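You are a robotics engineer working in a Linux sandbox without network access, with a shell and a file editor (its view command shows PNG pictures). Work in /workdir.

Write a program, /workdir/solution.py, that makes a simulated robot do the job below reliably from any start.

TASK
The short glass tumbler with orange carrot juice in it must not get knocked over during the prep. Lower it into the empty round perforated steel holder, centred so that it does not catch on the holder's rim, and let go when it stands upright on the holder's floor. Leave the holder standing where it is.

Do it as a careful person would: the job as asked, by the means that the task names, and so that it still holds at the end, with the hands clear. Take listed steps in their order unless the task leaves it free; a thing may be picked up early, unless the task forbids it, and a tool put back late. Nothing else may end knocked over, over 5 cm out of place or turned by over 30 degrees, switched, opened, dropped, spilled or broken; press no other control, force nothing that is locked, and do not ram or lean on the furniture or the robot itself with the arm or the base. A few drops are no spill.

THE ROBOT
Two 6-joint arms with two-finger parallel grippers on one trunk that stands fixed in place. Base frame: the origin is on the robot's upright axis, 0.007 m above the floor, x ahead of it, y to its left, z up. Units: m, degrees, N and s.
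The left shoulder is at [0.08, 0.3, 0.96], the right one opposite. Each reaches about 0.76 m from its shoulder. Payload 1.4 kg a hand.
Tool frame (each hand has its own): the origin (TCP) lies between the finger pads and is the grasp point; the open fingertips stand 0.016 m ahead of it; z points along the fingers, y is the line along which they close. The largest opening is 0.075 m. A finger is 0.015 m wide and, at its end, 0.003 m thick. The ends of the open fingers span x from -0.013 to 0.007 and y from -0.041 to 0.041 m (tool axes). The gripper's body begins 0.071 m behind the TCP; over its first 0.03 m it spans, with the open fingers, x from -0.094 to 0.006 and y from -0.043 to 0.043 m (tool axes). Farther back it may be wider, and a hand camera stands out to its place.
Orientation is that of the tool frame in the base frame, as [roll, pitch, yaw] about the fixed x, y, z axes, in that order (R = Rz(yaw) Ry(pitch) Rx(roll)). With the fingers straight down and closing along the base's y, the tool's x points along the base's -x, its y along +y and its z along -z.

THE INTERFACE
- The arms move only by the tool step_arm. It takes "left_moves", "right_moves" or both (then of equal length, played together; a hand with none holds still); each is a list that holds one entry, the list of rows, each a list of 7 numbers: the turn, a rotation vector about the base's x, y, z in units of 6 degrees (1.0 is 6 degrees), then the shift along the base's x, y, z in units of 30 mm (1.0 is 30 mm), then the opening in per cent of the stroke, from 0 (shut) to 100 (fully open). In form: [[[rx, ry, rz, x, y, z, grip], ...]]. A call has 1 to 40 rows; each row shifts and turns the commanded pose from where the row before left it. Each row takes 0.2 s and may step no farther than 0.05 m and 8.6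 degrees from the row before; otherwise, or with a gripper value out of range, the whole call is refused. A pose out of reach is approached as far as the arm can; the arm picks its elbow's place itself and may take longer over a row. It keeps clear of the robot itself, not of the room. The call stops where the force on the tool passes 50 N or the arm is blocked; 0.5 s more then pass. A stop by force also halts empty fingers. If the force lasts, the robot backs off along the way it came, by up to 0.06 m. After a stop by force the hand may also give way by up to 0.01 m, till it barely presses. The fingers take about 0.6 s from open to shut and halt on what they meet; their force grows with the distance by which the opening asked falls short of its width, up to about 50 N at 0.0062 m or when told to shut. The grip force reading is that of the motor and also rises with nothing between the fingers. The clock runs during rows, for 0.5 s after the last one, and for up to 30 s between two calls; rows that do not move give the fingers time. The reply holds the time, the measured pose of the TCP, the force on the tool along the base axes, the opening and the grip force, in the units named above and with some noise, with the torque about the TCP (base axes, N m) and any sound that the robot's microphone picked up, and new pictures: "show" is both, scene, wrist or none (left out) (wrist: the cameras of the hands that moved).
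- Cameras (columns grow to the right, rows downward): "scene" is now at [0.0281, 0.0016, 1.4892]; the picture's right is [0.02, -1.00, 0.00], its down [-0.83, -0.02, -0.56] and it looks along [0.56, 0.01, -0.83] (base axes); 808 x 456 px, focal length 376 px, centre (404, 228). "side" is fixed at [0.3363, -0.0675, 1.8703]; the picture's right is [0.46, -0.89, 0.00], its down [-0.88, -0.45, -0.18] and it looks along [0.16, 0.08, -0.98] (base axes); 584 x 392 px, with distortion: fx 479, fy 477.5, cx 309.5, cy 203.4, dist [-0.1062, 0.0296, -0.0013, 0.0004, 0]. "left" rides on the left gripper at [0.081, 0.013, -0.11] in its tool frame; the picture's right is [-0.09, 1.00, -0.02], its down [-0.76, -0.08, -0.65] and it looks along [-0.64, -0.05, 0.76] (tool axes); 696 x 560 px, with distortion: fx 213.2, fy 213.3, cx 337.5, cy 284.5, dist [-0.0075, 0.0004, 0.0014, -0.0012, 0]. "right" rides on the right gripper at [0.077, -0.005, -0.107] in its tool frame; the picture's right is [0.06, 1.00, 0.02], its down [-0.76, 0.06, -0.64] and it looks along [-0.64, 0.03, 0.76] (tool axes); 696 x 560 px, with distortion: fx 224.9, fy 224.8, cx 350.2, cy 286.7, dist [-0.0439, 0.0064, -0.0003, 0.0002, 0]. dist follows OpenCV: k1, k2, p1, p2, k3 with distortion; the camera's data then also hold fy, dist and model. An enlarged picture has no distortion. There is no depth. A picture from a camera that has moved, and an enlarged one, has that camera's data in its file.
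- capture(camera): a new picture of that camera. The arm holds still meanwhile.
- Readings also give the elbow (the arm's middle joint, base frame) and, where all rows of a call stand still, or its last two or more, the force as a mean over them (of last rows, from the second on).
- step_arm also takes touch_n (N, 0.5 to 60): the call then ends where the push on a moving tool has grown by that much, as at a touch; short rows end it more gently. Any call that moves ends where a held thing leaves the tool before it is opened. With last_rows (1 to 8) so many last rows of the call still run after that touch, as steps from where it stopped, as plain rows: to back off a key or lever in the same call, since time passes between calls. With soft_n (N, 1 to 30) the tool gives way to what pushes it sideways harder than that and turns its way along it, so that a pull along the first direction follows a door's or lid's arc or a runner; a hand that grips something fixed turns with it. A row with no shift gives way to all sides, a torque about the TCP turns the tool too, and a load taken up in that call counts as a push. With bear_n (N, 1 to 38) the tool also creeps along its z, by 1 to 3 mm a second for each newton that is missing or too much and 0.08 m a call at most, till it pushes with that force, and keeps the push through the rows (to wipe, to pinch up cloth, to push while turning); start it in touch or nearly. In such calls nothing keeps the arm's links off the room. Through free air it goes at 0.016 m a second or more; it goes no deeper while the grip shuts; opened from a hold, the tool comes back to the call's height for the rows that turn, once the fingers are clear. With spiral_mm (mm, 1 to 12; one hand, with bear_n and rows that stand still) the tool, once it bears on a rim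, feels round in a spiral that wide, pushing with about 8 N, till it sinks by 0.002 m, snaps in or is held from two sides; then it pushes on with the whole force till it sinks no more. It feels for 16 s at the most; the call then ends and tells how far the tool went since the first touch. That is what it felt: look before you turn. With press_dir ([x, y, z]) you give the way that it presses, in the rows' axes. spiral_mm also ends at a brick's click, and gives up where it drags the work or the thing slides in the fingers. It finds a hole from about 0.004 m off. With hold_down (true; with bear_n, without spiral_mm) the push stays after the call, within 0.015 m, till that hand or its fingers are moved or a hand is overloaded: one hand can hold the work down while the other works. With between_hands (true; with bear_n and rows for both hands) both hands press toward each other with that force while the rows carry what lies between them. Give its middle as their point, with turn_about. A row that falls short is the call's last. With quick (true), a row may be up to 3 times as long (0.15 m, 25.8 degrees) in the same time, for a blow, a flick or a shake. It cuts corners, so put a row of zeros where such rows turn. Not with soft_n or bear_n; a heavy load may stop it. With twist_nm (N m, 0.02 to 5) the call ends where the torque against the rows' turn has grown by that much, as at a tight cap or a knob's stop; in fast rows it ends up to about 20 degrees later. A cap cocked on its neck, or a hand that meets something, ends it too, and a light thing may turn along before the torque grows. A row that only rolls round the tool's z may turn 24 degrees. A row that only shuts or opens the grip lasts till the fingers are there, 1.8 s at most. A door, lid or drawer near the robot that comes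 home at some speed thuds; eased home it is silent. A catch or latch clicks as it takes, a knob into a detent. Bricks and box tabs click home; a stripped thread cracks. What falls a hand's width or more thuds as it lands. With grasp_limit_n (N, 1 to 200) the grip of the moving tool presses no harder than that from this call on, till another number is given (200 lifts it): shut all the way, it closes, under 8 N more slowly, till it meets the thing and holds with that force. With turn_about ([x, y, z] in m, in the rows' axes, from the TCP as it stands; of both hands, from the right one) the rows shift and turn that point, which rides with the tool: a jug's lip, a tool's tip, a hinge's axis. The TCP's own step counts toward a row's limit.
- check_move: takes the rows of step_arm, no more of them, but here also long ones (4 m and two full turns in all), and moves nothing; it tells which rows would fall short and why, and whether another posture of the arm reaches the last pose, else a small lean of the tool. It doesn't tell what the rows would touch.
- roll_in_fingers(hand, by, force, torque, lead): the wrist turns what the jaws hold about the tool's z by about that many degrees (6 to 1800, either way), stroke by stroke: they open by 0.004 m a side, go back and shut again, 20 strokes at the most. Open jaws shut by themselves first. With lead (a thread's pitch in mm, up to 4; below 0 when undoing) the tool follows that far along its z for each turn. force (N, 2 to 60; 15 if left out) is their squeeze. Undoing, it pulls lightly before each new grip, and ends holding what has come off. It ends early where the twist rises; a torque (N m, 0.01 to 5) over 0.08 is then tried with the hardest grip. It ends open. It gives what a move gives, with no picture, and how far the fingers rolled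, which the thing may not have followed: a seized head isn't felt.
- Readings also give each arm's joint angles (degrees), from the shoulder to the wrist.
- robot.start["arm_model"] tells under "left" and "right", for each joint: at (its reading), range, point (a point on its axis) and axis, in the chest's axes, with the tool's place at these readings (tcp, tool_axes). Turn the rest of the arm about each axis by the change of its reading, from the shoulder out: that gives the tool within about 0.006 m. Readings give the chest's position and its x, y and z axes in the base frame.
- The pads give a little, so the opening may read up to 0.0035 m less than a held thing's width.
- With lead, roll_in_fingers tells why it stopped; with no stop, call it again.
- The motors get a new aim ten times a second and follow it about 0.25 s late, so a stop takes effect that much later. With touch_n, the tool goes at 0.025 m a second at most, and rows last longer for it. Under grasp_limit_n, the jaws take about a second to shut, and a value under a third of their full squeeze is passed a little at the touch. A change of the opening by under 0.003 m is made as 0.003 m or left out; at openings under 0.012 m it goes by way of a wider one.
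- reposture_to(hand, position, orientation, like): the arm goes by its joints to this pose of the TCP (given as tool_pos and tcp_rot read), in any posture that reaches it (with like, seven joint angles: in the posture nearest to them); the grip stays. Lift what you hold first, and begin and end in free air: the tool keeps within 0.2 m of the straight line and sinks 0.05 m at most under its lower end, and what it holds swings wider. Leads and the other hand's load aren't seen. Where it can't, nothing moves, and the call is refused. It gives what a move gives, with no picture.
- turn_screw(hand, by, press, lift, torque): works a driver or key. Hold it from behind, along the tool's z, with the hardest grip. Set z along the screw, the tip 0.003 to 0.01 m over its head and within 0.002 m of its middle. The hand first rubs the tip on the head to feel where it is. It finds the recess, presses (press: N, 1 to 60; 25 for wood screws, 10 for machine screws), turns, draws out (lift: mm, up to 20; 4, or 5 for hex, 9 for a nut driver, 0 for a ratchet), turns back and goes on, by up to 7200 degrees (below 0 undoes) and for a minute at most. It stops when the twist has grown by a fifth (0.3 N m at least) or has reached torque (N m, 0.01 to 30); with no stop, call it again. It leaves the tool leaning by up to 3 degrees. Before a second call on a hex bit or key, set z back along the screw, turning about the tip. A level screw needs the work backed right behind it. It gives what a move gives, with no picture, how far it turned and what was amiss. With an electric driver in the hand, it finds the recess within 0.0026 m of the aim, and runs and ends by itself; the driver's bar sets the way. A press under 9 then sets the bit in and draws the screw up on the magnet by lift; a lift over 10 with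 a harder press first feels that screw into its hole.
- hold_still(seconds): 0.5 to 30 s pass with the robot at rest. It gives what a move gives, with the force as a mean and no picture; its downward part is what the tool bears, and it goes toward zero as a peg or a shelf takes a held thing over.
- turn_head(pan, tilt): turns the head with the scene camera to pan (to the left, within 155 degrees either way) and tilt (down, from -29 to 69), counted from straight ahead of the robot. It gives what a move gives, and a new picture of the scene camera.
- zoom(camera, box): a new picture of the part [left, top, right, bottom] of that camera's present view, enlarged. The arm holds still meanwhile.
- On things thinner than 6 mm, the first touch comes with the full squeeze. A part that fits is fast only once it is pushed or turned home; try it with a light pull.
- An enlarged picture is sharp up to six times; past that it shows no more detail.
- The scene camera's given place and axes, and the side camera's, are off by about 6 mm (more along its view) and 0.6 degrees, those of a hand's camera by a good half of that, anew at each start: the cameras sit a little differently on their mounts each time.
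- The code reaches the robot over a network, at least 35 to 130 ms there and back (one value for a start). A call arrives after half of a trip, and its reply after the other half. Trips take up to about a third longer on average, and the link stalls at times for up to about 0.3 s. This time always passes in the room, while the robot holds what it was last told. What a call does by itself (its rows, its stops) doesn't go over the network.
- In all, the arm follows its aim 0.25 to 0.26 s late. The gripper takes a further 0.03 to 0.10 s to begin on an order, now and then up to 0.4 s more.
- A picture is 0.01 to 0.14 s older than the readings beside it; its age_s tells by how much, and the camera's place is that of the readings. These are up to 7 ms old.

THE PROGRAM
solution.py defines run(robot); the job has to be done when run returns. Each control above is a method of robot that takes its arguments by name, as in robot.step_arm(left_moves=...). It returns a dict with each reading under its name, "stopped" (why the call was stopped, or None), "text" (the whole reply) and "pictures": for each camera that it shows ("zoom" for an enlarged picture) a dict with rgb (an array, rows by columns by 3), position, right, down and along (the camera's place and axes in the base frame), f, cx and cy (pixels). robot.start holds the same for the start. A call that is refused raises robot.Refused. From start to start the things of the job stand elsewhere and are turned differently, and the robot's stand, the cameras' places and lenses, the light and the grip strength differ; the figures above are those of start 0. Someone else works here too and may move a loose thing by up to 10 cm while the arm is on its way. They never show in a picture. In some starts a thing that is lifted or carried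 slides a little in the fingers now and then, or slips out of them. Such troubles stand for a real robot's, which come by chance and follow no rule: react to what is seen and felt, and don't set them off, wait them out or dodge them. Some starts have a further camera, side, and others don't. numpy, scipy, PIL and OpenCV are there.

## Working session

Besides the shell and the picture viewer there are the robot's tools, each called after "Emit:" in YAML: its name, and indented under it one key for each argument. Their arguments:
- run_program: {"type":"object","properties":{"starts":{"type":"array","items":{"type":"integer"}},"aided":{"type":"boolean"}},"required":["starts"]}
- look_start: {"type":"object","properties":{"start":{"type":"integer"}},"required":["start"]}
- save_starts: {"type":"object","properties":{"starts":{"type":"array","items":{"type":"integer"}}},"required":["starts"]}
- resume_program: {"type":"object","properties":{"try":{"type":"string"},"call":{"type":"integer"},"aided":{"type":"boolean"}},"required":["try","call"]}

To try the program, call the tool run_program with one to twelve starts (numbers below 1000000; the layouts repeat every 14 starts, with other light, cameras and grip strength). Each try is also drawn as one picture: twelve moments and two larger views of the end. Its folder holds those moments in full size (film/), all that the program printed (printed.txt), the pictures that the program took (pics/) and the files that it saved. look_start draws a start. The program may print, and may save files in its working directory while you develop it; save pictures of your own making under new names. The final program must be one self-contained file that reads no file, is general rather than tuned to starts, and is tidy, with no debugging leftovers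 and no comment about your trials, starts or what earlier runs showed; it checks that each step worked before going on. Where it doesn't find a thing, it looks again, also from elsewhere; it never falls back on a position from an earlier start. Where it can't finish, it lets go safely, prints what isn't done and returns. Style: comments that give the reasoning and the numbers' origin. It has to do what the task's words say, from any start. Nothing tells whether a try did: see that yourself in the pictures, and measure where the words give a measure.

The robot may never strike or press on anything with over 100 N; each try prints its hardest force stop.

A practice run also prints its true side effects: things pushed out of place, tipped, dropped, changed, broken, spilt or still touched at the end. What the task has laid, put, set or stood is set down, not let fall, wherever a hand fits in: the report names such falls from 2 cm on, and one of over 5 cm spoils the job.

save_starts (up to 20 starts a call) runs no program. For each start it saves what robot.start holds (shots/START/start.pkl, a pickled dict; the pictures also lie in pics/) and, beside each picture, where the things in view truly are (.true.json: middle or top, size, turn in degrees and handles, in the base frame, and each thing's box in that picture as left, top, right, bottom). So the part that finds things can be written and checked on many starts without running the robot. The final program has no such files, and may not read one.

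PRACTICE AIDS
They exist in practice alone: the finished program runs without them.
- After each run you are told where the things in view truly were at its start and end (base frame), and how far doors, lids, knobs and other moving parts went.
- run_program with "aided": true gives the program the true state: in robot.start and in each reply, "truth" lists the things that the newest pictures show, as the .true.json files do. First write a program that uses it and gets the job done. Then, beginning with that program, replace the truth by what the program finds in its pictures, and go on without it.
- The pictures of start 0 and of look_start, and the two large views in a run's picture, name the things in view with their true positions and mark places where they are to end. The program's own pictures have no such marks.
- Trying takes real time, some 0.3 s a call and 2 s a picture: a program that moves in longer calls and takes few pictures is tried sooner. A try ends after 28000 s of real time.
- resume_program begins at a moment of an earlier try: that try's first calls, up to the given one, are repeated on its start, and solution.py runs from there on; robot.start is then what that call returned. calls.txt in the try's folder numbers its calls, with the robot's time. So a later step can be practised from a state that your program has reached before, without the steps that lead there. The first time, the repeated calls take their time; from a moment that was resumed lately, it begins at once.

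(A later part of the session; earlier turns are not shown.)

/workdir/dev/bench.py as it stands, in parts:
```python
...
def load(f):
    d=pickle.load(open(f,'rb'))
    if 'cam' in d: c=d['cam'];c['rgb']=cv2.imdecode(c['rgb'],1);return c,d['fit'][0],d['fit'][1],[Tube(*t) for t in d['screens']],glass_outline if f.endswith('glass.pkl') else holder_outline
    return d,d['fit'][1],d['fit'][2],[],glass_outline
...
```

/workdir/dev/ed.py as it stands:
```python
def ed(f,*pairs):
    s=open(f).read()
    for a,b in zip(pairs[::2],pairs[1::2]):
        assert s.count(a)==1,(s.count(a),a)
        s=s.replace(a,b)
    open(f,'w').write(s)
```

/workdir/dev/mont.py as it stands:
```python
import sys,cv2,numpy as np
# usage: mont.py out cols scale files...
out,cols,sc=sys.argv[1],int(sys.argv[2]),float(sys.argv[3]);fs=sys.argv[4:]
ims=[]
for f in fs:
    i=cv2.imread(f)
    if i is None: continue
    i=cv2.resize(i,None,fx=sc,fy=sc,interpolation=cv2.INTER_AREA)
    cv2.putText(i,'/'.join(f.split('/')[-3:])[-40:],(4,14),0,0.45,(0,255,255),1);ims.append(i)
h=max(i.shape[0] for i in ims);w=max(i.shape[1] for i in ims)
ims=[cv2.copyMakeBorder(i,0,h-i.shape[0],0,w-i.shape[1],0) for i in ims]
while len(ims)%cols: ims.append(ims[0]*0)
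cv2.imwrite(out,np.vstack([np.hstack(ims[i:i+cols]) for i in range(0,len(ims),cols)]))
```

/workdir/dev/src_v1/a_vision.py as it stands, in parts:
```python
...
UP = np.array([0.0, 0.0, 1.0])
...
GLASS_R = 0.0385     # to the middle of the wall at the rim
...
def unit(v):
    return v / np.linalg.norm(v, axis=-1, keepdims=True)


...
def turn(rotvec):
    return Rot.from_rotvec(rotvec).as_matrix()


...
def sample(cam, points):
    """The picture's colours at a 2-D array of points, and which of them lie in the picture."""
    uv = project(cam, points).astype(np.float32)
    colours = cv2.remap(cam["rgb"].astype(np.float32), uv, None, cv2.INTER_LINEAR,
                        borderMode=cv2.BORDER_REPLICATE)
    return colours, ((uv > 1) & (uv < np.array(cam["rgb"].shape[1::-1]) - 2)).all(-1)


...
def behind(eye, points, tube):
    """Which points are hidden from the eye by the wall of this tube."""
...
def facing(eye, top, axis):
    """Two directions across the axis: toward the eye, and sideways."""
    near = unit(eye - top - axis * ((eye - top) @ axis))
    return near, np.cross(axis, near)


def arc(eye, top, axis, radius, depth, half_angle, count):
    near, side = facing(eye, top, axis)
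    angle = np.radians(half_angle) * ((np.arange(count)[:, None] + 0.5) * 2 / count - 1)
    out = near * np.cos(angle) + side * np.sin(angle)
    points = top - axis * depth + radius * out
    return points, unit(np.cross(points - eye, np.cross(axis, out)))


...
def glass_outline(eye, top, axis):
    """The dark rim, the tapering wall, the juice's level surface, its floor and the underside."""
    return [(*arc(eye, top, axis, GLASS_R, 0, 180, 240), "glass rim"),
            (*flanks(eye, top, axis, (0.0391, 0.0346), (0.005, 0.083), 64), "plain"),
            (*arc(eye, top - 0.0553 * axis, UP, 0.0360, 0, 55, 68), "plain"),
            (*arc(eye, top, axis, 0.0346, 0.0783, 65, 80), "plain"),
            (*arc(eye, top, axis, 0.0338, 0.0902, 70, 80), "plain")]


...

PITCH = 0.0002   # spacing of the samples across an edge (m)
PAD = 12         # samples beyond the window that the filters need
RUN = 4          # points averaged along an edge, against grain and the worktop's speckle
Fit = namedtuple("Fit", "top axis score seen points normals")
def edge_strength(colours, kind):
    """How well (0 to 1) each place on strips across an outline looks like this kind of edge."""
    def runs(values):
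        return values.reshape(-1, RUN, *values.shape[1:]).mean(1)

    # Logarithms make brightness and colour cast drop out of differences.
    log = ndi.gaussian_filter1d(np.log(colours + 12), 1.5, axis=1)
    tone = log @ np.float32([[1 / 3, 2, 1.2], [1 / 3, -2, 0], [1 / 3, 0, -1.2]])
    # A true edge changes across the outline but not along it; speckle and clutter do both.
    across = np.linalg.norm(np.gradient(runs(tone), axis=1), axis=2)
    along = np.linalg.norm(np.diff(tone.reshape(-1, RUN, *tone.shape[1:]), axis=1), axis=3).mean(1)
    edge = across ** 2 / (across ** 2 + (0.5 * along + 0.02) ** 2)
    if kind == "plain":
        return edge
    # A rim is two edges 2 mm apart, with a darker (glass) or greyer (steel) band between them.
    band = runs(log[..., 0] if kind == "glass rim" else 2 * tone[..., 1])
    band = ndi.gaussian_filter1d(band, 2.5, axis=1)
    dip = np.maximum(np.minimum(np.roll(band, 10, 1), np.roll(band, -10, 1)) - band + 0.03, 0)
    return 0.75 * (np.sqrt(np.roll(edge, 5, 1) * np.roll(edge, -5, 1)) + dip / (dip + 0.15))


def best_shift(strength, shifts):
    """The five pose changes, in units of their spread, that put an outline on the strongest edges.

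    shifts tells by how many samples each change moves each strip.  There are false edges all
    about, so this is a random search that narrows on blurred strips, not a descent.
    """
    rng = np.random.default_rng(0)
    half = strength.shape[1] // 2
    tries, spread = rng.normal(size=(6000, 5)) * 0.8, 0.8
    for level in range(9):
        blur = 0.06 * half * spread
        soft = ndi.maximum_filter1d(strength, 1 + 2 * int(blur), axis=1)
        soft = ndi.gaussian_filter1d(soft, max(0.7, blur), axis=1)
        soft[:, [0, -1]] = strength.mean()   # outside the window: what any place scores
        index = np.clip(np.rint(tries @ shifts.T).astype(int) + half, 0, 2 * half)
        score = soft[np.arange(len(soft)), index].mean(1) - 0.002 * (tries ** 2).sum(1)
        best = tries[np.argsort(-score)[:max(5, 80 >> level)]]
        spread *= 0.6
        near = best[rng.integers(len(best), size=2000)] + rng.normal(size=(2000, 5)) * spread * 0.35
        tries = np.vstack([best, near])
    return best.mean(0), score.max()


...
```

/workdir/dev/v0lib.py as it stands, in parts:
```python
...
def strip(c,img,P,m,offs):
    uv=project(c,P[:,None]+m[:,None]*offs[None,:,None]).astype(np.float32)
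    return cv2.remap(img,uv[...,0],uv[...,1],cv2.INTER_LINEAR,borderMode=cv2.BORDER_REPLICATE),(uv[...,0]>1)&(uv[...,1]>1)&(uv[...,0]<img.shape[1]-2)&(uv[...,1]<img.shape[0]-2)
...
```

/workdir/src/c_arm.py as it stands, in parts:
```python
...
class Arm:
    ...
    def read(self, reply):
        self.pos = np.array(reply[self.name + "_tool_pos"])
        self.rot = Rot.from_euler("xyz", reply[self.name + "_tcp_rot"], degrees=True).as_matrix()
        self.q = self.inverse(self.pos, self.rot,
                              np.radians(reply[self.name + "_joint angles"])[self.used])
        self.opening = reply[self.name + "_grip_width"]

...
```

View /workdir/my/m.png

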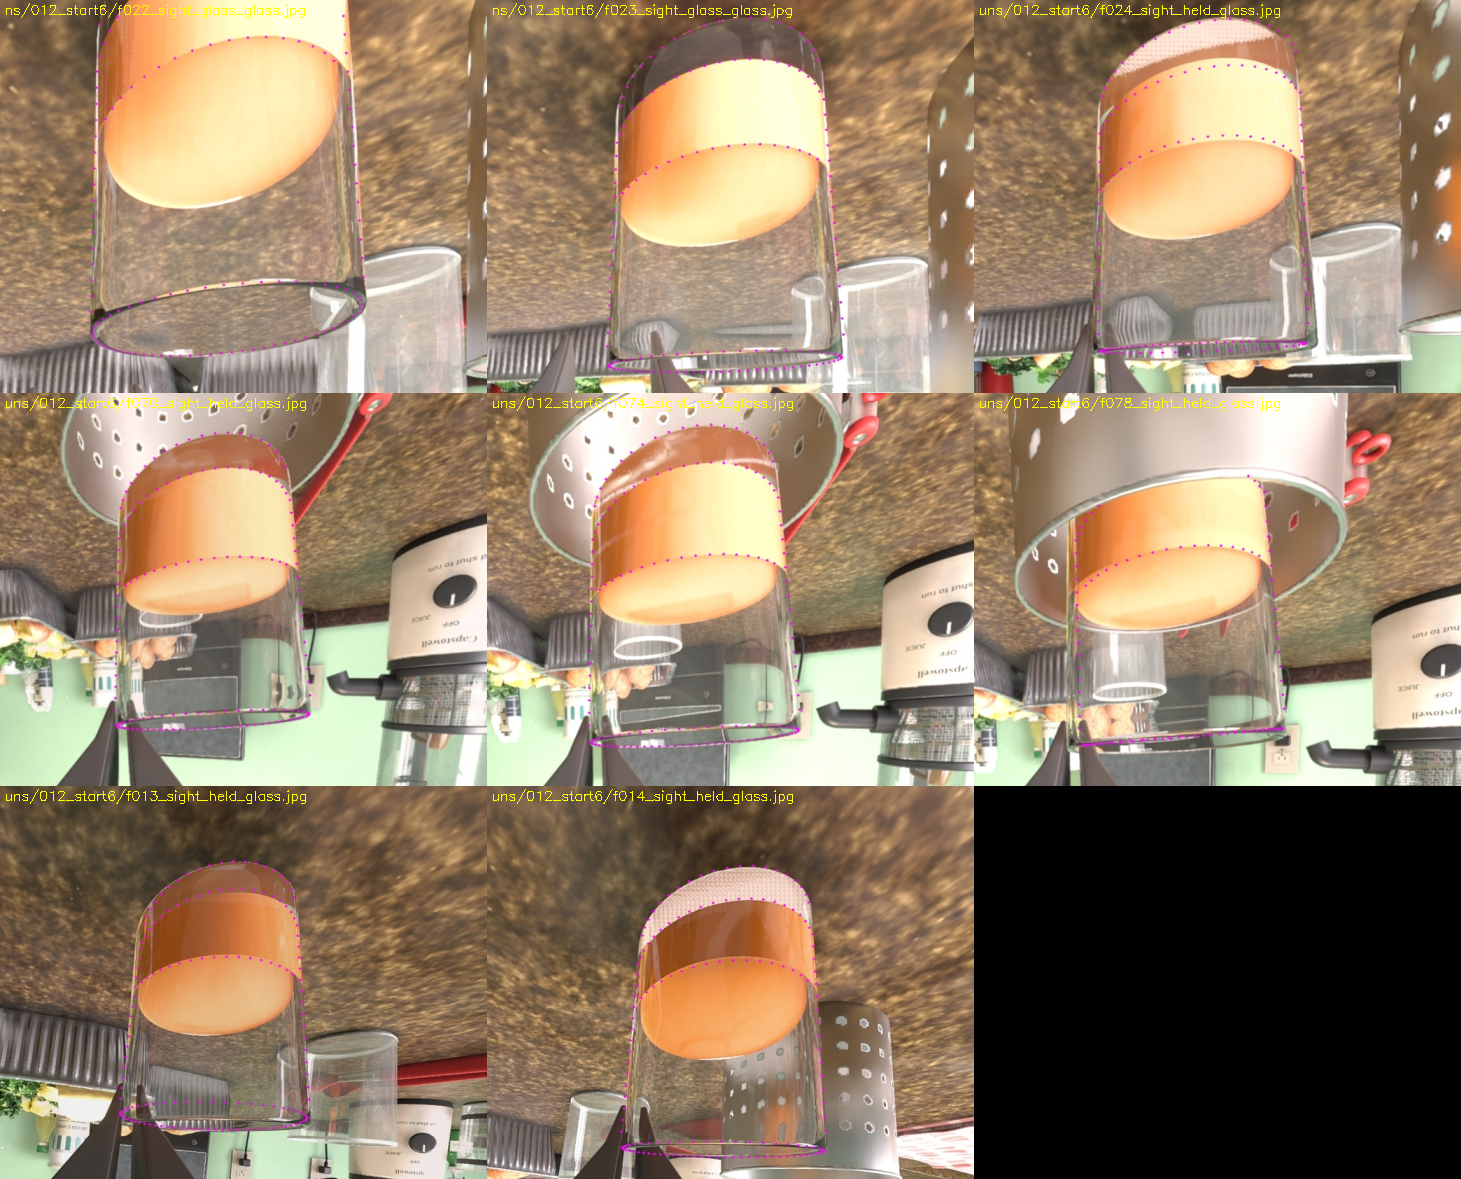

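```bash
cd /workdir && cat dev/bench.py; nproc; ls runs/012_*/f*.pkl | sed -E 's/.*f[0-9]+_//' | sort | uniq -c
```

```text
import os;os.environ['OMP_NUM_THREADS']='1';os.environ['OPENBLAS_NUM_THREADS']='1'
import pickle,glob,sys
from multiprocessing import Pool
exec(open('src/a_vision.py').read())
np.set_printoptions(suppress=True,precision=2,linewidth=200);cv2.setNumThreads(1)
def load(f):
    d=pickle.load(open(f,'rb'))
    if 'cam' in d: c=d['cam'];c['rgb']=cv2.imdecode(c['rgb'],1);return c,d['fit'][0],d['fit'][1],[Tube(*t) for t in d['screens']],glass_outline if f.endswith('glass.pkl') else holder_outline
    return d,d['fit'][1],d['fit'][2],[],glass_outline
def pert(rng,o,a,s,t): return o+rng.normal(size=3)*s,unit(a+rng.normal(size=3)*t)
def mkref(f):
    c,o,a,sc,ol=load(f);rng=np.random.default_rng(0);best=None
    for k in range(14):
        b=(o,a) if k<8 else best[:2]
        F=fit(c,ol,*pert(rng,*b,0.005*(k>0),0.06*(k>0)),0.012,0.15,sc)
        if best is None or F.score>best.score: best=F
    return best
def draw(c,F):
    im=c['rgb'][:,:,::-1].copy();uv=project(c,F.points)
    for u,v in uv: cv2.circle(im,(int(u*16),int(v*16)),24,(255,0,255),-1,cv2.LINE_AA,4)
    m=uv.mean(0);h=np.ptp(uv,axis=0).max()*.6;k=95/h
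    return cv2.warpAffine(cv2.GaussianBlur(im,None,.3/k),np.array([[k,0,95-k*m[0]],[0,k,95-k*m[1]]]),(190,190))
def test(a):
    f,ref,par=a;globals().update(par)
    c,_,_,sc,ol=load(f);rng=np.random.default_rng(1);out=[]
    for k in range(3):
        F=fit(c,ol,*pert(rng,ref[0],ref[1],0.003,0.035),0.012,0.1,sc)
        d=F.top-ref[0]
        if c['position'][2]>1.35: r=unit(ref[0]-c['position']);d-=.8*r*(r@d)
        out.append([np.linalg.norm(d)*1e3,np.degrees(np.linalg.norm(F.axis-ref[1])),F.score])
    w=fit(c,ol,ref[0]+0.04*c['right']*rng.choice([-1,1])+0.02*c['down']*rng.choice([-1,1]),ref[1],0.012,0.1,sc).score
    return np.c_[out,[w]*3]
if __name__=='__main__':
  R=pickle.load(open('my/ref.pkl','rb')) if os.path.exists('my/ref.pkl') else {}
  with Pool(2) as P:
    if sys.argv[1]=='ref':
        fs=sys.argv[2:];Fs=P.map(mkref,fs);ims=[]
        for f,F in zip(fs,Fs):
            R[f]=tuple(F[:3]);im=draw(load(f)[0],F);cv2.putText(im,'%s %.2f'%(f.split('/')[-1][:4],F.score),(2,12),0,.45,(0,255,255));ims.append(im)
        while len(ims)%10: ims.append(ims[0]*0)
        cv2.imwrite('my/p.png',np.vstack([np.hstack(ims[i:i+10]) for i in range(0,len(ims),10)]));pickle.dump(R,open('my/ref.pkl','wb'))
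    else:
        for par in sys.argv[1:]:
            o=np.vstack(P.map(test,[(f,r,eval('dict(%s)'%par)) for f,r in R.items()]))
            print(par,'pos50/90',np.percentile(o[:,0],[50,90]),'ang',np.percentile(o[:,1],[50,90]),'bad %.2f'%((o[:,0]>2.5)|(o[:,1]>3)).mean(),'good5/50',np.percentile(o[:,2],[5,50]),'wrong50/95/max',np.percentile(o[:,3],[50,95,100]))
2
     12 calibrate_lambd.pkl
     40 find_glass.pkl
     75 find_holder.pkl
     10 follow_glass.pkl
     58 follow_holder.pkl
     57 sight_both_glass.pkl
     57 sight_both_holder.pkl
     47 sight_glass_glass.pkl
     71 sight_held_glass.pkl
      4 stand_on_worktop_glass.pkl
     15 survey_glass.pkl
```

```bash
cd /workdir && mv my/ref.pkl my/ref_old.pkl && fs=$(python - <<'E'
import glob,pickle
o=[]
for f in sorted(glob.glob('runs/012_*/f*sight_[gh]*_glass.pkl')):
    d=pickle.load(open(f,'rb'));F=d['fit'];c=d['cam']
    el=(c['position']-F[0])@F[1]
    if F[3]>0.7 and el<0.02: o.append(f)
print(' '.join(o))
E
); echo $fs | wc -w; time python dev/bench.py ref $fs; time python dev/bench.py ""
```

```text
45
 pos50/90 [0.53 5.83] ang [0.37 3.3 ] bad 0.24 good5/50 [0.5  0.61] wrong50/95/max [0.21 0.33 0.37]
real	0m41.262s
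user	1m11.229s
sys	0m4.900s

real	0m11.906s
user	0m21.075s
sys	0m1.102s
```

View /workdir/my/p.png

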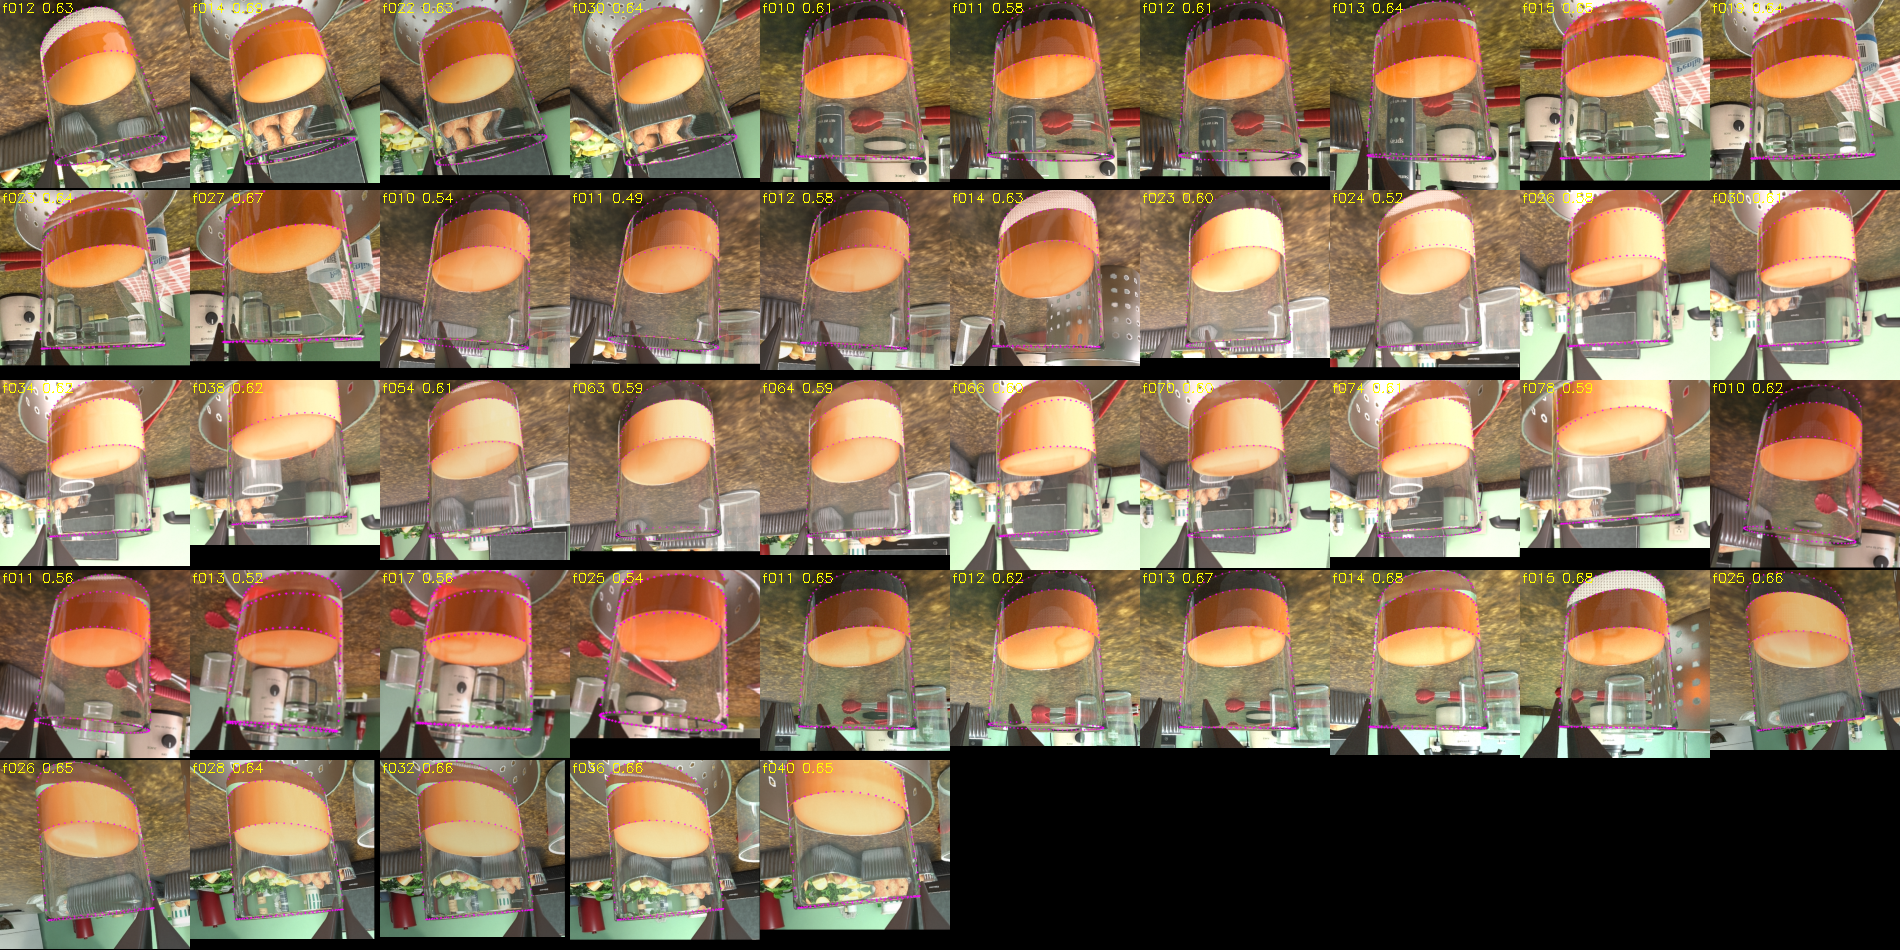

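```bash
cd /workdir && python dev/mont.py my/m.png 2 1.2 runs/012_start6/f024*.jpg runs/012_start6/f064*.jpg runs/012_start7/f013*.jpg runs/012_start6/f011*.jpg
```

```text
(no output)
```

View /workdir/my/m.png

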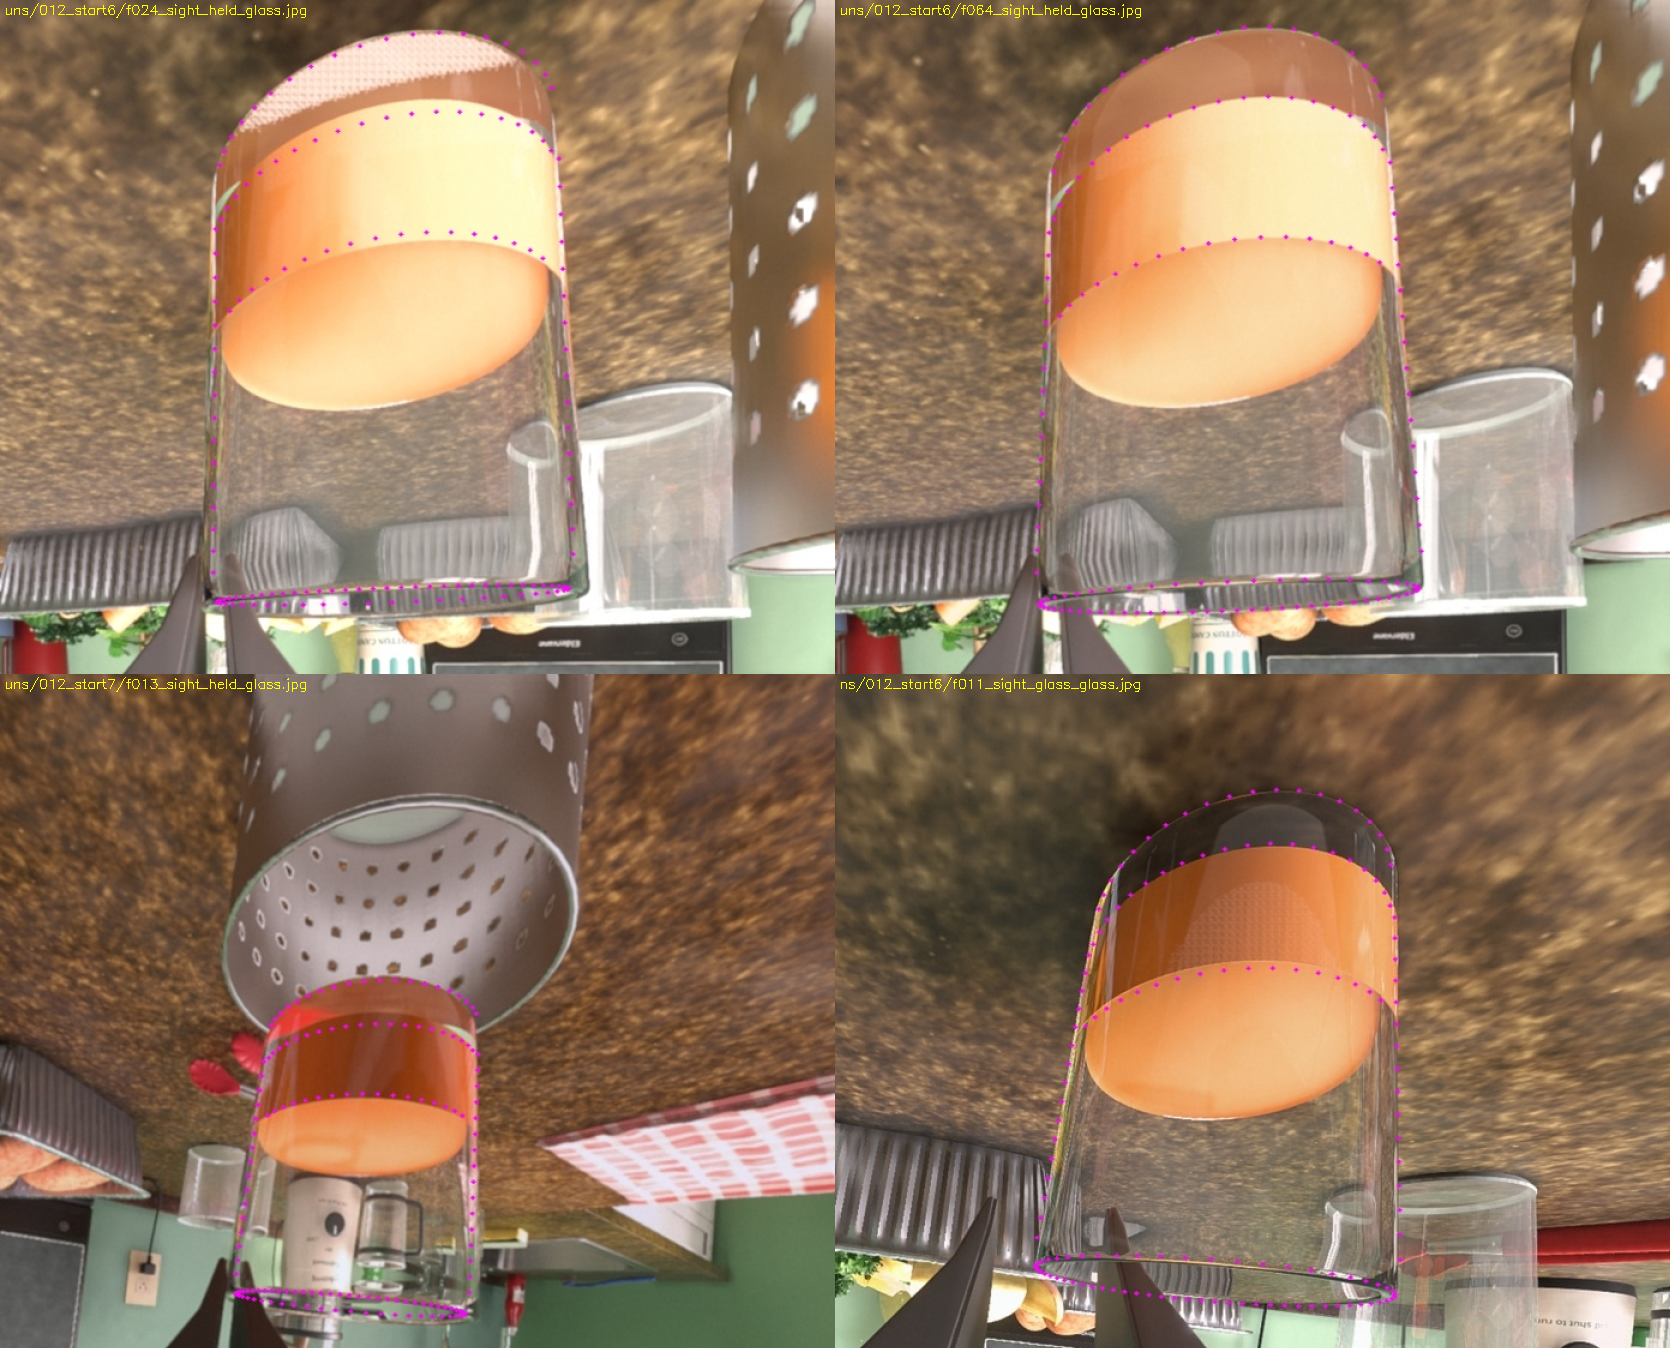

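```bash
cd /workdir && cp src/a_vision.py dev/a_vision_v2.py && python - <<'E'
exec(open('dev/ed.py').read())
ed('src/a_vision.py',
'''0.0360, 0, 55, 68), "plain"),''','''0.0360, 0, 55, 68), "crisp"),''',
'''0.0783, 65, 80), "plain"),''','''0.0783, 65, 80), "crisp"),''',
'''0.0902, 70, 80), "plain")]''','''0.0902, 70, 80), BASE)]''',
'''    if kind == "plain":
        return edge
''','''    if kind == "plain":
        return edge
    if kind == "crisp":   # the juice's edges are the strongest for 3 mm round: only the peak counts
        return CW * edge * (across / (ndi.maximum_filter1d(across, CN, axis=1) + 1e-6)) ** CP
''',
"PITCH = 0.0002 ","CW,CN,CP,BASE=1.5,25,1,'plain'\nPITCH = 0.0002 ")
E
cat > dev/resid.py <<'E'
import sys;sys.argv=['x'];exec(open('dev/bench.py').read().split("if __name__")[0])
R=pickle.load(open('my/ref.pkl','rb'))
fs=[f for f in sorted(glob.glob('runs/012_*/f*sight_[gh]*_glass.pkl'))]
out=[]
for f in fs:
    c,o,a,sc,ol=load(f);eye=c['position'];el=(eye-o)@a
    if el<0.02 or pickle.load(open(f,'rb'))['fit'][3]<0.95: continue
    parts=ol(eye,o,a);parts.append((*arc(2*o-eye,o-0.0553*a,UP,0.036,0,55,68),'x'))
    p=parts[-1][0];parts[-1]=(p,unit(np.cross(p-eye,np.gradient(p,axis=0))),'x')
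    row=[]
    for p,n,k in parts[2:]:
        off=np.arange(-15,16)[:,None]*PITCH;col,ins=sample(c,p[:,None]+n[:,None]*off);e=edge_strength(col,'crisp')
        sg=np.sign(n[len(n)//2]@a);r=(e.argmax(1)-15)*.2*sg;m=len(r)//2;row+=[np.median(r[m-3:m+4]),np.median(np.r_[r[:3],r[-3:]])]
    print(f[9:32],'el %3.0f r %3.0f'%(el*1e3,np.linalg.norm(eye-o)*1e3),np.array(row));out.append(row)
print(np.median(out,0))
E
python dev/resid.py
```

```text
start0/f007_sight_glass el 134 r 254 [ 1.   0.4 -0.6 -0.8  0.  -0.2 -2.4 -2.5]
start0/f008_sight_glass el  87 r 162 [ 0.2  0.2 -0.2 -0.8  0.   1.7 -1.  -1.5]
start0/f009_sight_glass el  65 r 153 [ 0.2  0.1  0.  -0.7  0.2  0.2 -2.2 -1.6]
start0/f010_sight_glass el  41 r 143 [ 0.   0.  -0.2 -0.7  0.  -0.3 -1.2 -1.5]
start0/f011_sight_held_ el  41 r 144 [ 0.2  0.   0.4 -0.1 -0.2 -0.6 -1.  -1.4]
start0/f012_sight_held_ el  44 r 146 [ 0.4  0.1  0.4 -0.1 -0.2 -0.6 -1.2 -1.6]
start0/f018_sight_glass el 147 r 269 [ 0.6  0.8 -0.6 -0.8 -0.2 -0.4 -1.8 -1.1]
start0/f019_sight_glass el  73 r 169 [ 0.2  0.2 -0.2 -0.4  0.  -0.4 -2.2 -1.8]
start0/f020_sight_glass el  58 r 162 [ 0.2  0.1 -0.2 -0.5  0.  -0.3 -1.  -1.7]
start0/f021_sight_glass el  33 r 153 [ 0.2  0.2 -0.2 -0.4  0.2 -0.2 -0.8 -1.2]
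start0/f022_sight_held_ el  34 r 153 [ 0.   0.   0.2 -0.3  0.  -0.4 -0.8 -1.6]
start0/f024_sight_held_ el  59 r 157 [-0.4 -0.2  1.  -1.   0.8 -0.8  1.6  2.4]
start0/f028_sight_held_ el  49 r 157 [ 0.  -0.2  0.  -0.7  0.2 -0.4 -1.6 -1.8]
start0/f032_sight_held_ el  49 r 157 [-0.2 -0.4  0.  -0.9  0.2 -0.2 -1.4 -1.3]
start12/f007_sight_glas el 133 r 265 [ 0.2 -0.2 -1.2 -1.2  0.   0.1  1.8 -2.6]
start12/f008_sight_glas el  58 r 157 [ 0.2  0.8  0.  -0.4  0.6 -0.2 -1.  -1.8]
start12/f009_sight_glas el  46 r 151 [ 0.2  0.1  0.  -0.3  0.4 -0.4 -1.2 -1.6]
start12/f010_sight_glas el  23 r 141 [-0.2 -0.1  0.2 -0.5  0.  -0.3 -2.4 -2. ]
start12/f011_sight_glas el  21 r 146 [ 0.2  0.3  0.  -0.7  0.  -0.3 -2.2 -2.3]
start12/f018_sight_held el  31 r 146 [-0.6 -0.4 -1.2  0.4  0.2 -0.5  2.6  1.5]
start12/f026_sight_held el  25 r 146 [-1.4 -1.   0.2 -0.2  0.2 -0.3  1.6  0.5]
start2/f007_sight_glass el 117 r 268 [-0.2  0.  -0.4 -0.4  0.8 -0.1 -0.2 -1.3]
start2/f008_sight_glass el  48 r 158 [ 0.   0.3 -0.2 -0.2  0.  -0.2 -1.  -1.6]
start2/f009_sight_glass el  30 r 153 [ 0.2  0.   0.  -0.4  0.  -0.2 -0.8 -1.4]
start6/f007_sight_glass el 112 r 248 [ 0.  -0.2 -0.6 -0.4  0.8 -0.3 -1.2 -1.7]
start6/f009_sight_glass el  28 r 137 [ 0.6  0.1  0.  -0.5  0.8  0.7 -2.2 -1.7]
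start6/f013_sight_held_ el  22 r 132 [-0.2  0.   1.2 -0.6  0.2 -1.   2.6  2.4]
start6/f020_sight_glass el 117 r 262 [ 1.   0.4 -0.4 -0.7  0.  -0.7 -2.  -2.3]
start6/f060_sight_glass el 109 r 238 [-0.6 -0.5  0.2 -0.3  0.6  0.1  0.4 -0.9]
start7/f007_sight_glass el 121 r 267 [ 1.2  0.8 -0.4 -0.6  0.  -0.2 -2.  -2. ]
start7/f008_sight_glass el  55 r 165 [ 0.  -0.2  0.  -0.3  0.2 -0.4 -2.  -1.6]
start7/f009_sight_glass el  36 r 163 [ 0.4  0.2 -0.2 -0.4  0.2 -0.2 -2.  -1.5]
start7/f021_sight_held_ el  23 r 163 [-1.  -0.8 -1.4 -0.4  0.4 -0.9  2.4  2.3]
start9/f008_sight_glass el 122 r 262 [ 1.4  0.7 -0.2 -0.5  0.2 -0.3 -2.2 -1.1]
start9/f009_sight_glass el  47 r 155 [ 0.2  0.   0.2 -0.3  0.2 -0.3 -2.  -1.4]
start9/f010_sight_glass el  31 r 157 [ 0.   0.   0.  -0.4  0.  -0.1 -1.8 -1.2]
start9/f022_sight_glass el 109 r 262 [ 0.8  0.5 -0.2 -0.5  0.2 -0.3 -1.4 -2. ]
[ 0.2  0.   0.  -0.4  0.2 -0.3 -1.2 -1.6]
```

```bash
cd /workdir && python - <<'E'
exec(open('dev/ed.py').read())
ed('src/a_vision.py',
'''    return [(*arc(eye, top, axis, GLASS_R, 0, 180, 240), "glass rim"),''','''    level = top - 0.0553 * axis
    return [(*arc(eye, top, axis, GLASS_R, 0, 180, 240), "glass rim"),''',
'''(*arc(eye, top - 0.0553 * axis, UP, 0.0360, 0, 55, 68), "crisp"),''','''(*arc(eye, level, UP, 0.0360, 0, 55, 68), "crisp"),
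            (*arc(eye, level, UP, -0.0355, 0.0008, 55, FAR), "plain"),''',
'0.0346, 0.0783, 65','0.0352, 0.0779, 65','0.0338, 0.0902, 70','0.0342, 0.0897, 70',
"CW,CN,CP,BASE=1.5,25,1,'plain'","CW,CN,CP,BASE,FAR=1.5,25,1,'plain',68")
E
fs=$(python - <<'E'
import glob,pickle
o=[]
for f in sorted(glob.glob('runs/012_*/f*sight_[gh]*_glass.pkl')):
    d=pickle.load(open(f,'rb'));F=d['fit'];c=d['cam']
    el=(c['position']-F[0])@F[1]
    if F[3]>0.7 and el<0.035: o.append(f)
print(' '.join(o))
E
); echo $fs | wc -w; python dev/bench.py ref $fs; python dev/bench.py "" "FAR=4" "CW=2" "CW=1" "BASE='crisp'" "CP=2" "CP=0.5"
```

```text
59
 pos50/90 [0.93 5.16] ang [1.09 5.54] bad 0.30 good5/50 [0.44 0.65] wrong50/95/max [0.2  0.27 0.33]
FAR=4 pos50/90 [0.87 5.69] ang [0.89 4.69] bad 0.29 good5/50 [0.5  0.65] wrong50/95/max [0.2  0.28 0.36]
CW=2 pos50/90 [1.06 8.01] ang [1.09 6.11] bad 0.33 good5/50 [0.54 0.73] wrong50/95/max [0.22 0.31 0.38]
CW=1 pos50/90 [0.7  7.68] ang [0.66 4.6 ] bad 0.25 good5/50 [0.46 0.57] wrong50/95/max [0.2  0.3  0.36]
BASE='crisp' pos50/90 [0.67 4.84] ang [0.6  3.76] bad 0.23 good5/50 [0.44 0.56] wrong50/95/max [0.19 0.3  0.36]
CP=2 pos50/90 [0.79 3.97] ang [0.73 3.78] bad 0.25 good5/50 [0.43 0.53] wrong50/95/max [0.19 0.3  0.33]
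CP=0.5 pos50/90 [0.64 5.19] ang [0.56 3.89] bad 0.21 good5/50 [0.47 0.58] wrong50/95/max [0.2  0.29 0.32]
```

View /workdir/my/p.png

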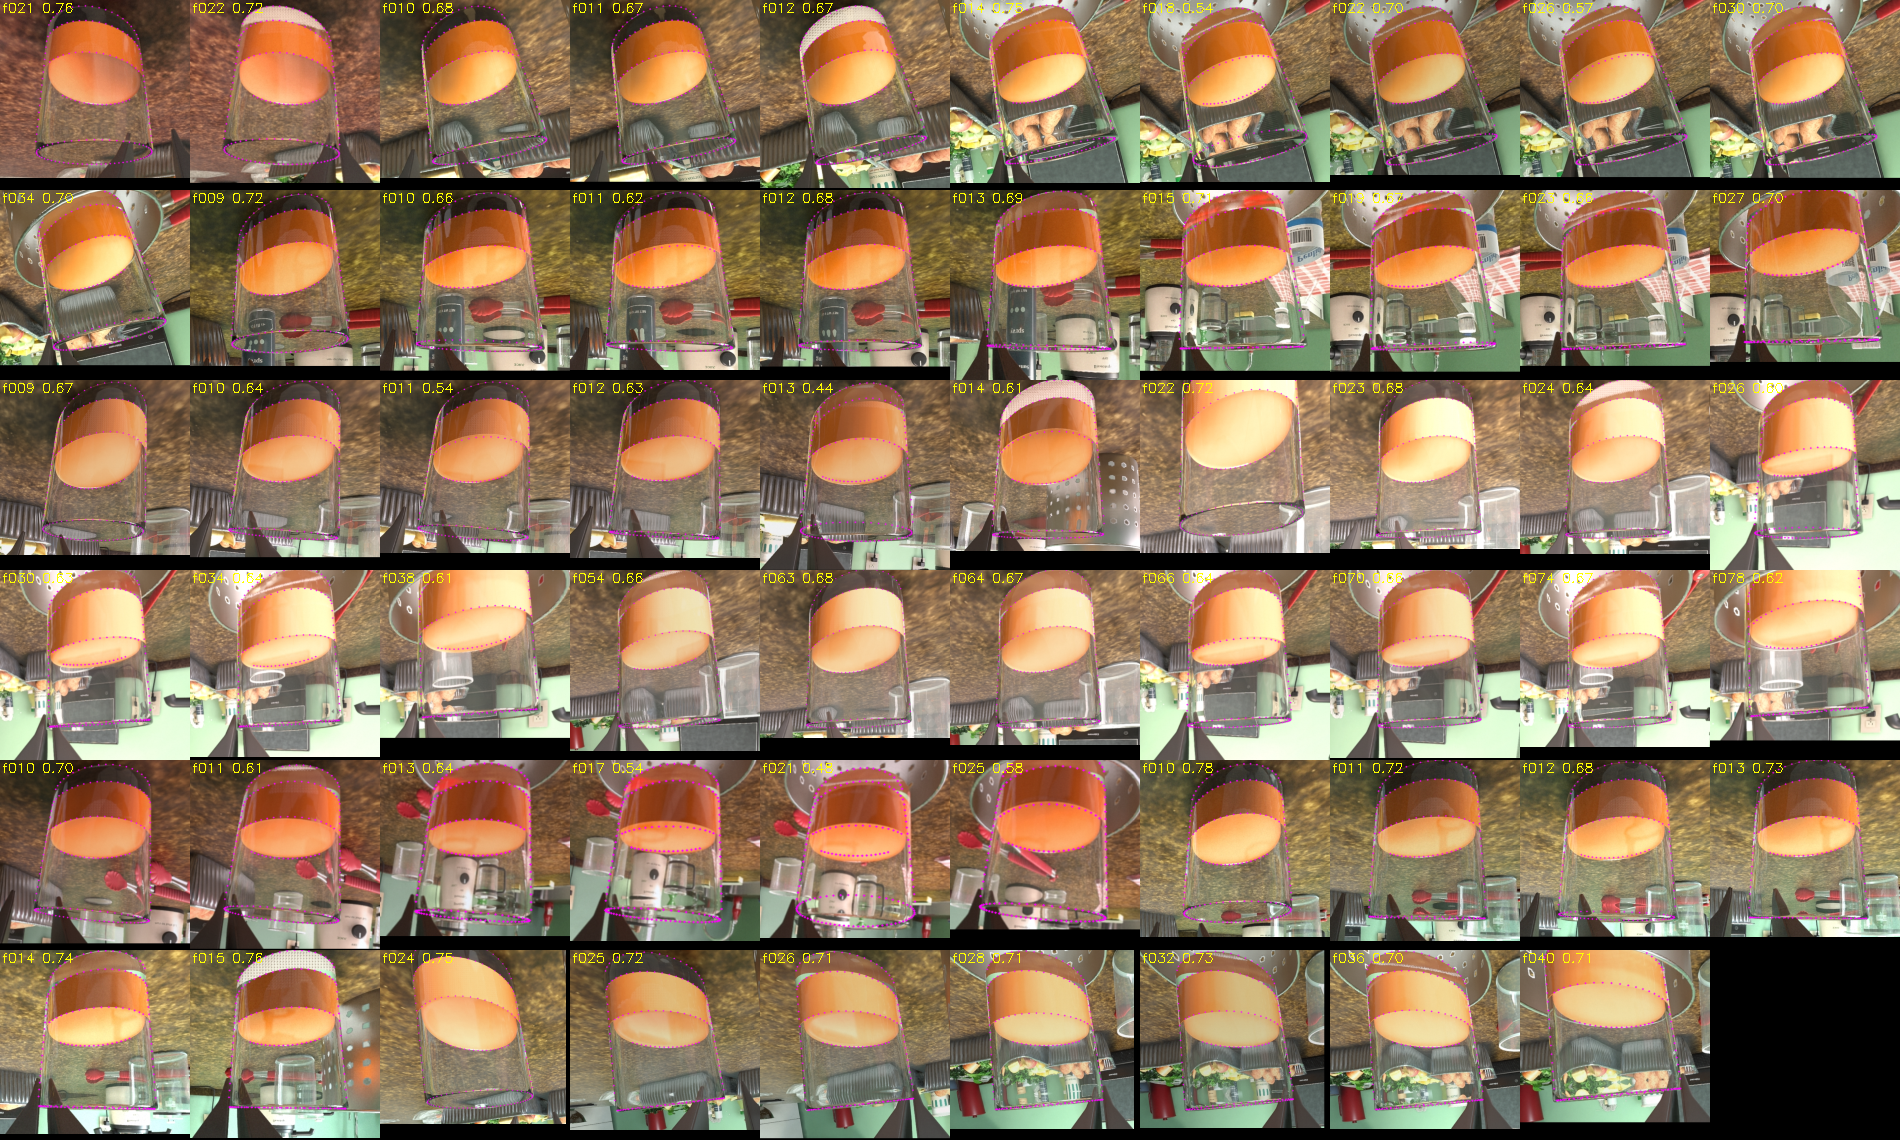

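```bash
cd /workdir && python - <<'E'
s=open('src/a_vision.py').read()
i=s.index('def best_shift(')
s=s[:i]+'''def best_shift(strength, shifts, so_far):
    """The five pose changes, in units of their spread, that put an outline on the strongest edges.

    shifts tells by how many samples each change moves each strip.  There are false edges all
    about, so this is a random search that narrows on blurred strips, not a descent.  Changes that
    hardly move the outline, as along the line of sight, are tried widely to the end.
    """
    rng = np.random.default_rng(0)
    half = strength.shape[1] // 2
    gains, directions = np.linalg.eigh(shifts.T @ shifts / len(shifts))
    best, reach = np.zeros((1, 5)), R0 * half
    for level in range(NL):
        count = 2000 if level else 6000
        steps = rng.normal(size=(count, 5)) / np.sqrt(1 + DEC * level + gains / reach ** 2) @ directions.T
        tries = np.vstack([best, best[rng.integers(len(best), size=count)] + steps])
        blur = BL * half * 0.6 ** level
        soft = ndi.maximum_filter1d(strength, 1 + 2 * int(blur), axis=1)
        soft = ndi.gaussian_filter1d(soft, max(0.7, blur), axis=1)
        soft[:, [0, -1]] = strength.mean()   # outside the window: what any place scores
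        index = np.clip(np.rint(tries @ shifts.T).astype(int) + half, 0, 2 * half)
        score = soft[np.arange(len(soft)), index].mean(1) - PEN * ((tries + so_far) ** 2).sum(1)
        best = tries[np.argsort(-score)[:max(5, 80 >> level)]]
        reach = R1 * half * 0.6 ** level
    return best.mean(0), score.max()


def fit(cam, outline, top, axis, window, tilt=0.08, screens=()):
    """Fit an outline within about window (m) and tilt (rad) of a guess; screens are Tubes."""
    eye = cam["position"]
    across = np.array(facing(eye, top, axis))
    spread = 0.6 * np.array([window] * 3 + [tilt] * 2)

    def posed(change):
        return top + (change * spread)[:3], turn((change * spread)[3:] @ across) @ axis

    def runs(parts, column=0):
        return np.vstack([part[column] for part in parts]).reshape(-1, RUN, 3).mean(1)

    change = np.zeros(5)
    while True:
        half = int(window / PITCH)
        offsets = np.arange(-half - PAD, half + PAD + 1)[:, None] * PITCH
        parts = outline(eye, *posed(change))
        strength, shown = [], []
        for points, normals, kind in parts:
            colours, inside = sample(cam, points[:, None] + normals[:, None] * offsets)
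            strength.append(edge_strength(colours, kind)[:, PAD:-PAD])
            shown.append(inside[:, half + PAD].reshape(-1, RUN).all(1))
        points, normals, shown = runs(parts), runs(parts, 1), np.concatenate(shown)
        for tube in screens:
            shown &= ~behind(eye, points, tube)
        if shown.mean() < 0.15:
            return Fit(top, axis, 0.0, shown.mean(), points, normals)
        moved = np.array([runs(outline(eye, *posed(change + step))) for step in 0.01 * np.eye(5)])
        shifts = ((moved - points) * normals).sum(2).T / 0.01 / PITCH
        step, score = best_shift(np.vstack(strength)[shown], shifts[shown], change)
        change += step
        if window < 0.002:
            return Fit(*posed(change), score, shown.mean(), points[shown], normals[shown])
        window = max(SH * window, 0.0015)
'''
s=s.replace("CW,CN,CP","R0,R1,BL,NL,DEC,PEN,SH=0.25,0.08,0.05,7,0.5,0.002,0.45\nCW,CN,CP")
open('src/a_vision.py','w').write(s)
E
fs=$(python -c "import pickle;print(' '.join(pickle.load(open('my/ref.pkl','rb'))))"); python dev/bench.py ref $fs; time python dev/bench.py "" "FAR=4" "CW=1" "BASE='crisp'" "BL=0.08" "BL=0.03" "R1=0.14" "R0=0.15" "SH=0.6"
```

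```text
 pos50/90 [0.24 0.85] ang [0.18 0.71] bad 0.02 good5/50 [0.56 0.67] wrong50/95/max [0.22 0.3  0.34]
FAR=4 pos50/90 [0.34 2.51] ang [0.24 1.34] bad 0.11 good5/50 [0.6  0.68] wrong50/95/max [0.22 0.32 0.35]
CW=1 pos50/90 [0.37 2.6 ] ang [0.27 1.53] bad 0.11 good5/50 [0.52 0.59] wrong50/95/max [0.22 0.32 0.36]
BASE='crisp' pos50/90 [0.43 2.61] ang [0.25 1.55] bad 0.11 good5/50 [0.5  0.57] wrong50/95/max [0.22 0.32 0.34]
BL=0.08 pos50/90 [0.4  2.61] ang [0.31 1.57] bad 0.13 good5/50 [0.5  0.57] wrong50/95/max [0.22 0.33 0.4 ]
BL=0.03 pos50/90 [0.44 2.71] ang [0.25 1.73] bad 0.14 good5/50 [0.51 0.57] wrong50/95/max [0.22 0.32 0.34]
R1=0.14 pos50/90 [0.41 2.68] ang [0.25 1.63] bad 0.13 good5/50 [0.5  0.57] wrong50/95/max [0.23 0.32 0.39]
R0=0.15 pos50/90 [0.34 2.81] ang [0.24 1.57] bad 0.13 good5/50 [0.5  0.57] wrong50/95/max [0.22 0.34 0.36]
SH=0.6 pos50/90 [0.39 2.82] ang [0.25 1.71] bad 0.13 good5/50 [0.5  0.57] wrong50/95/max [0.22 0.34 0.39]
real	2m23.227s
user	4m21.112s
sys	0m3.591s
```

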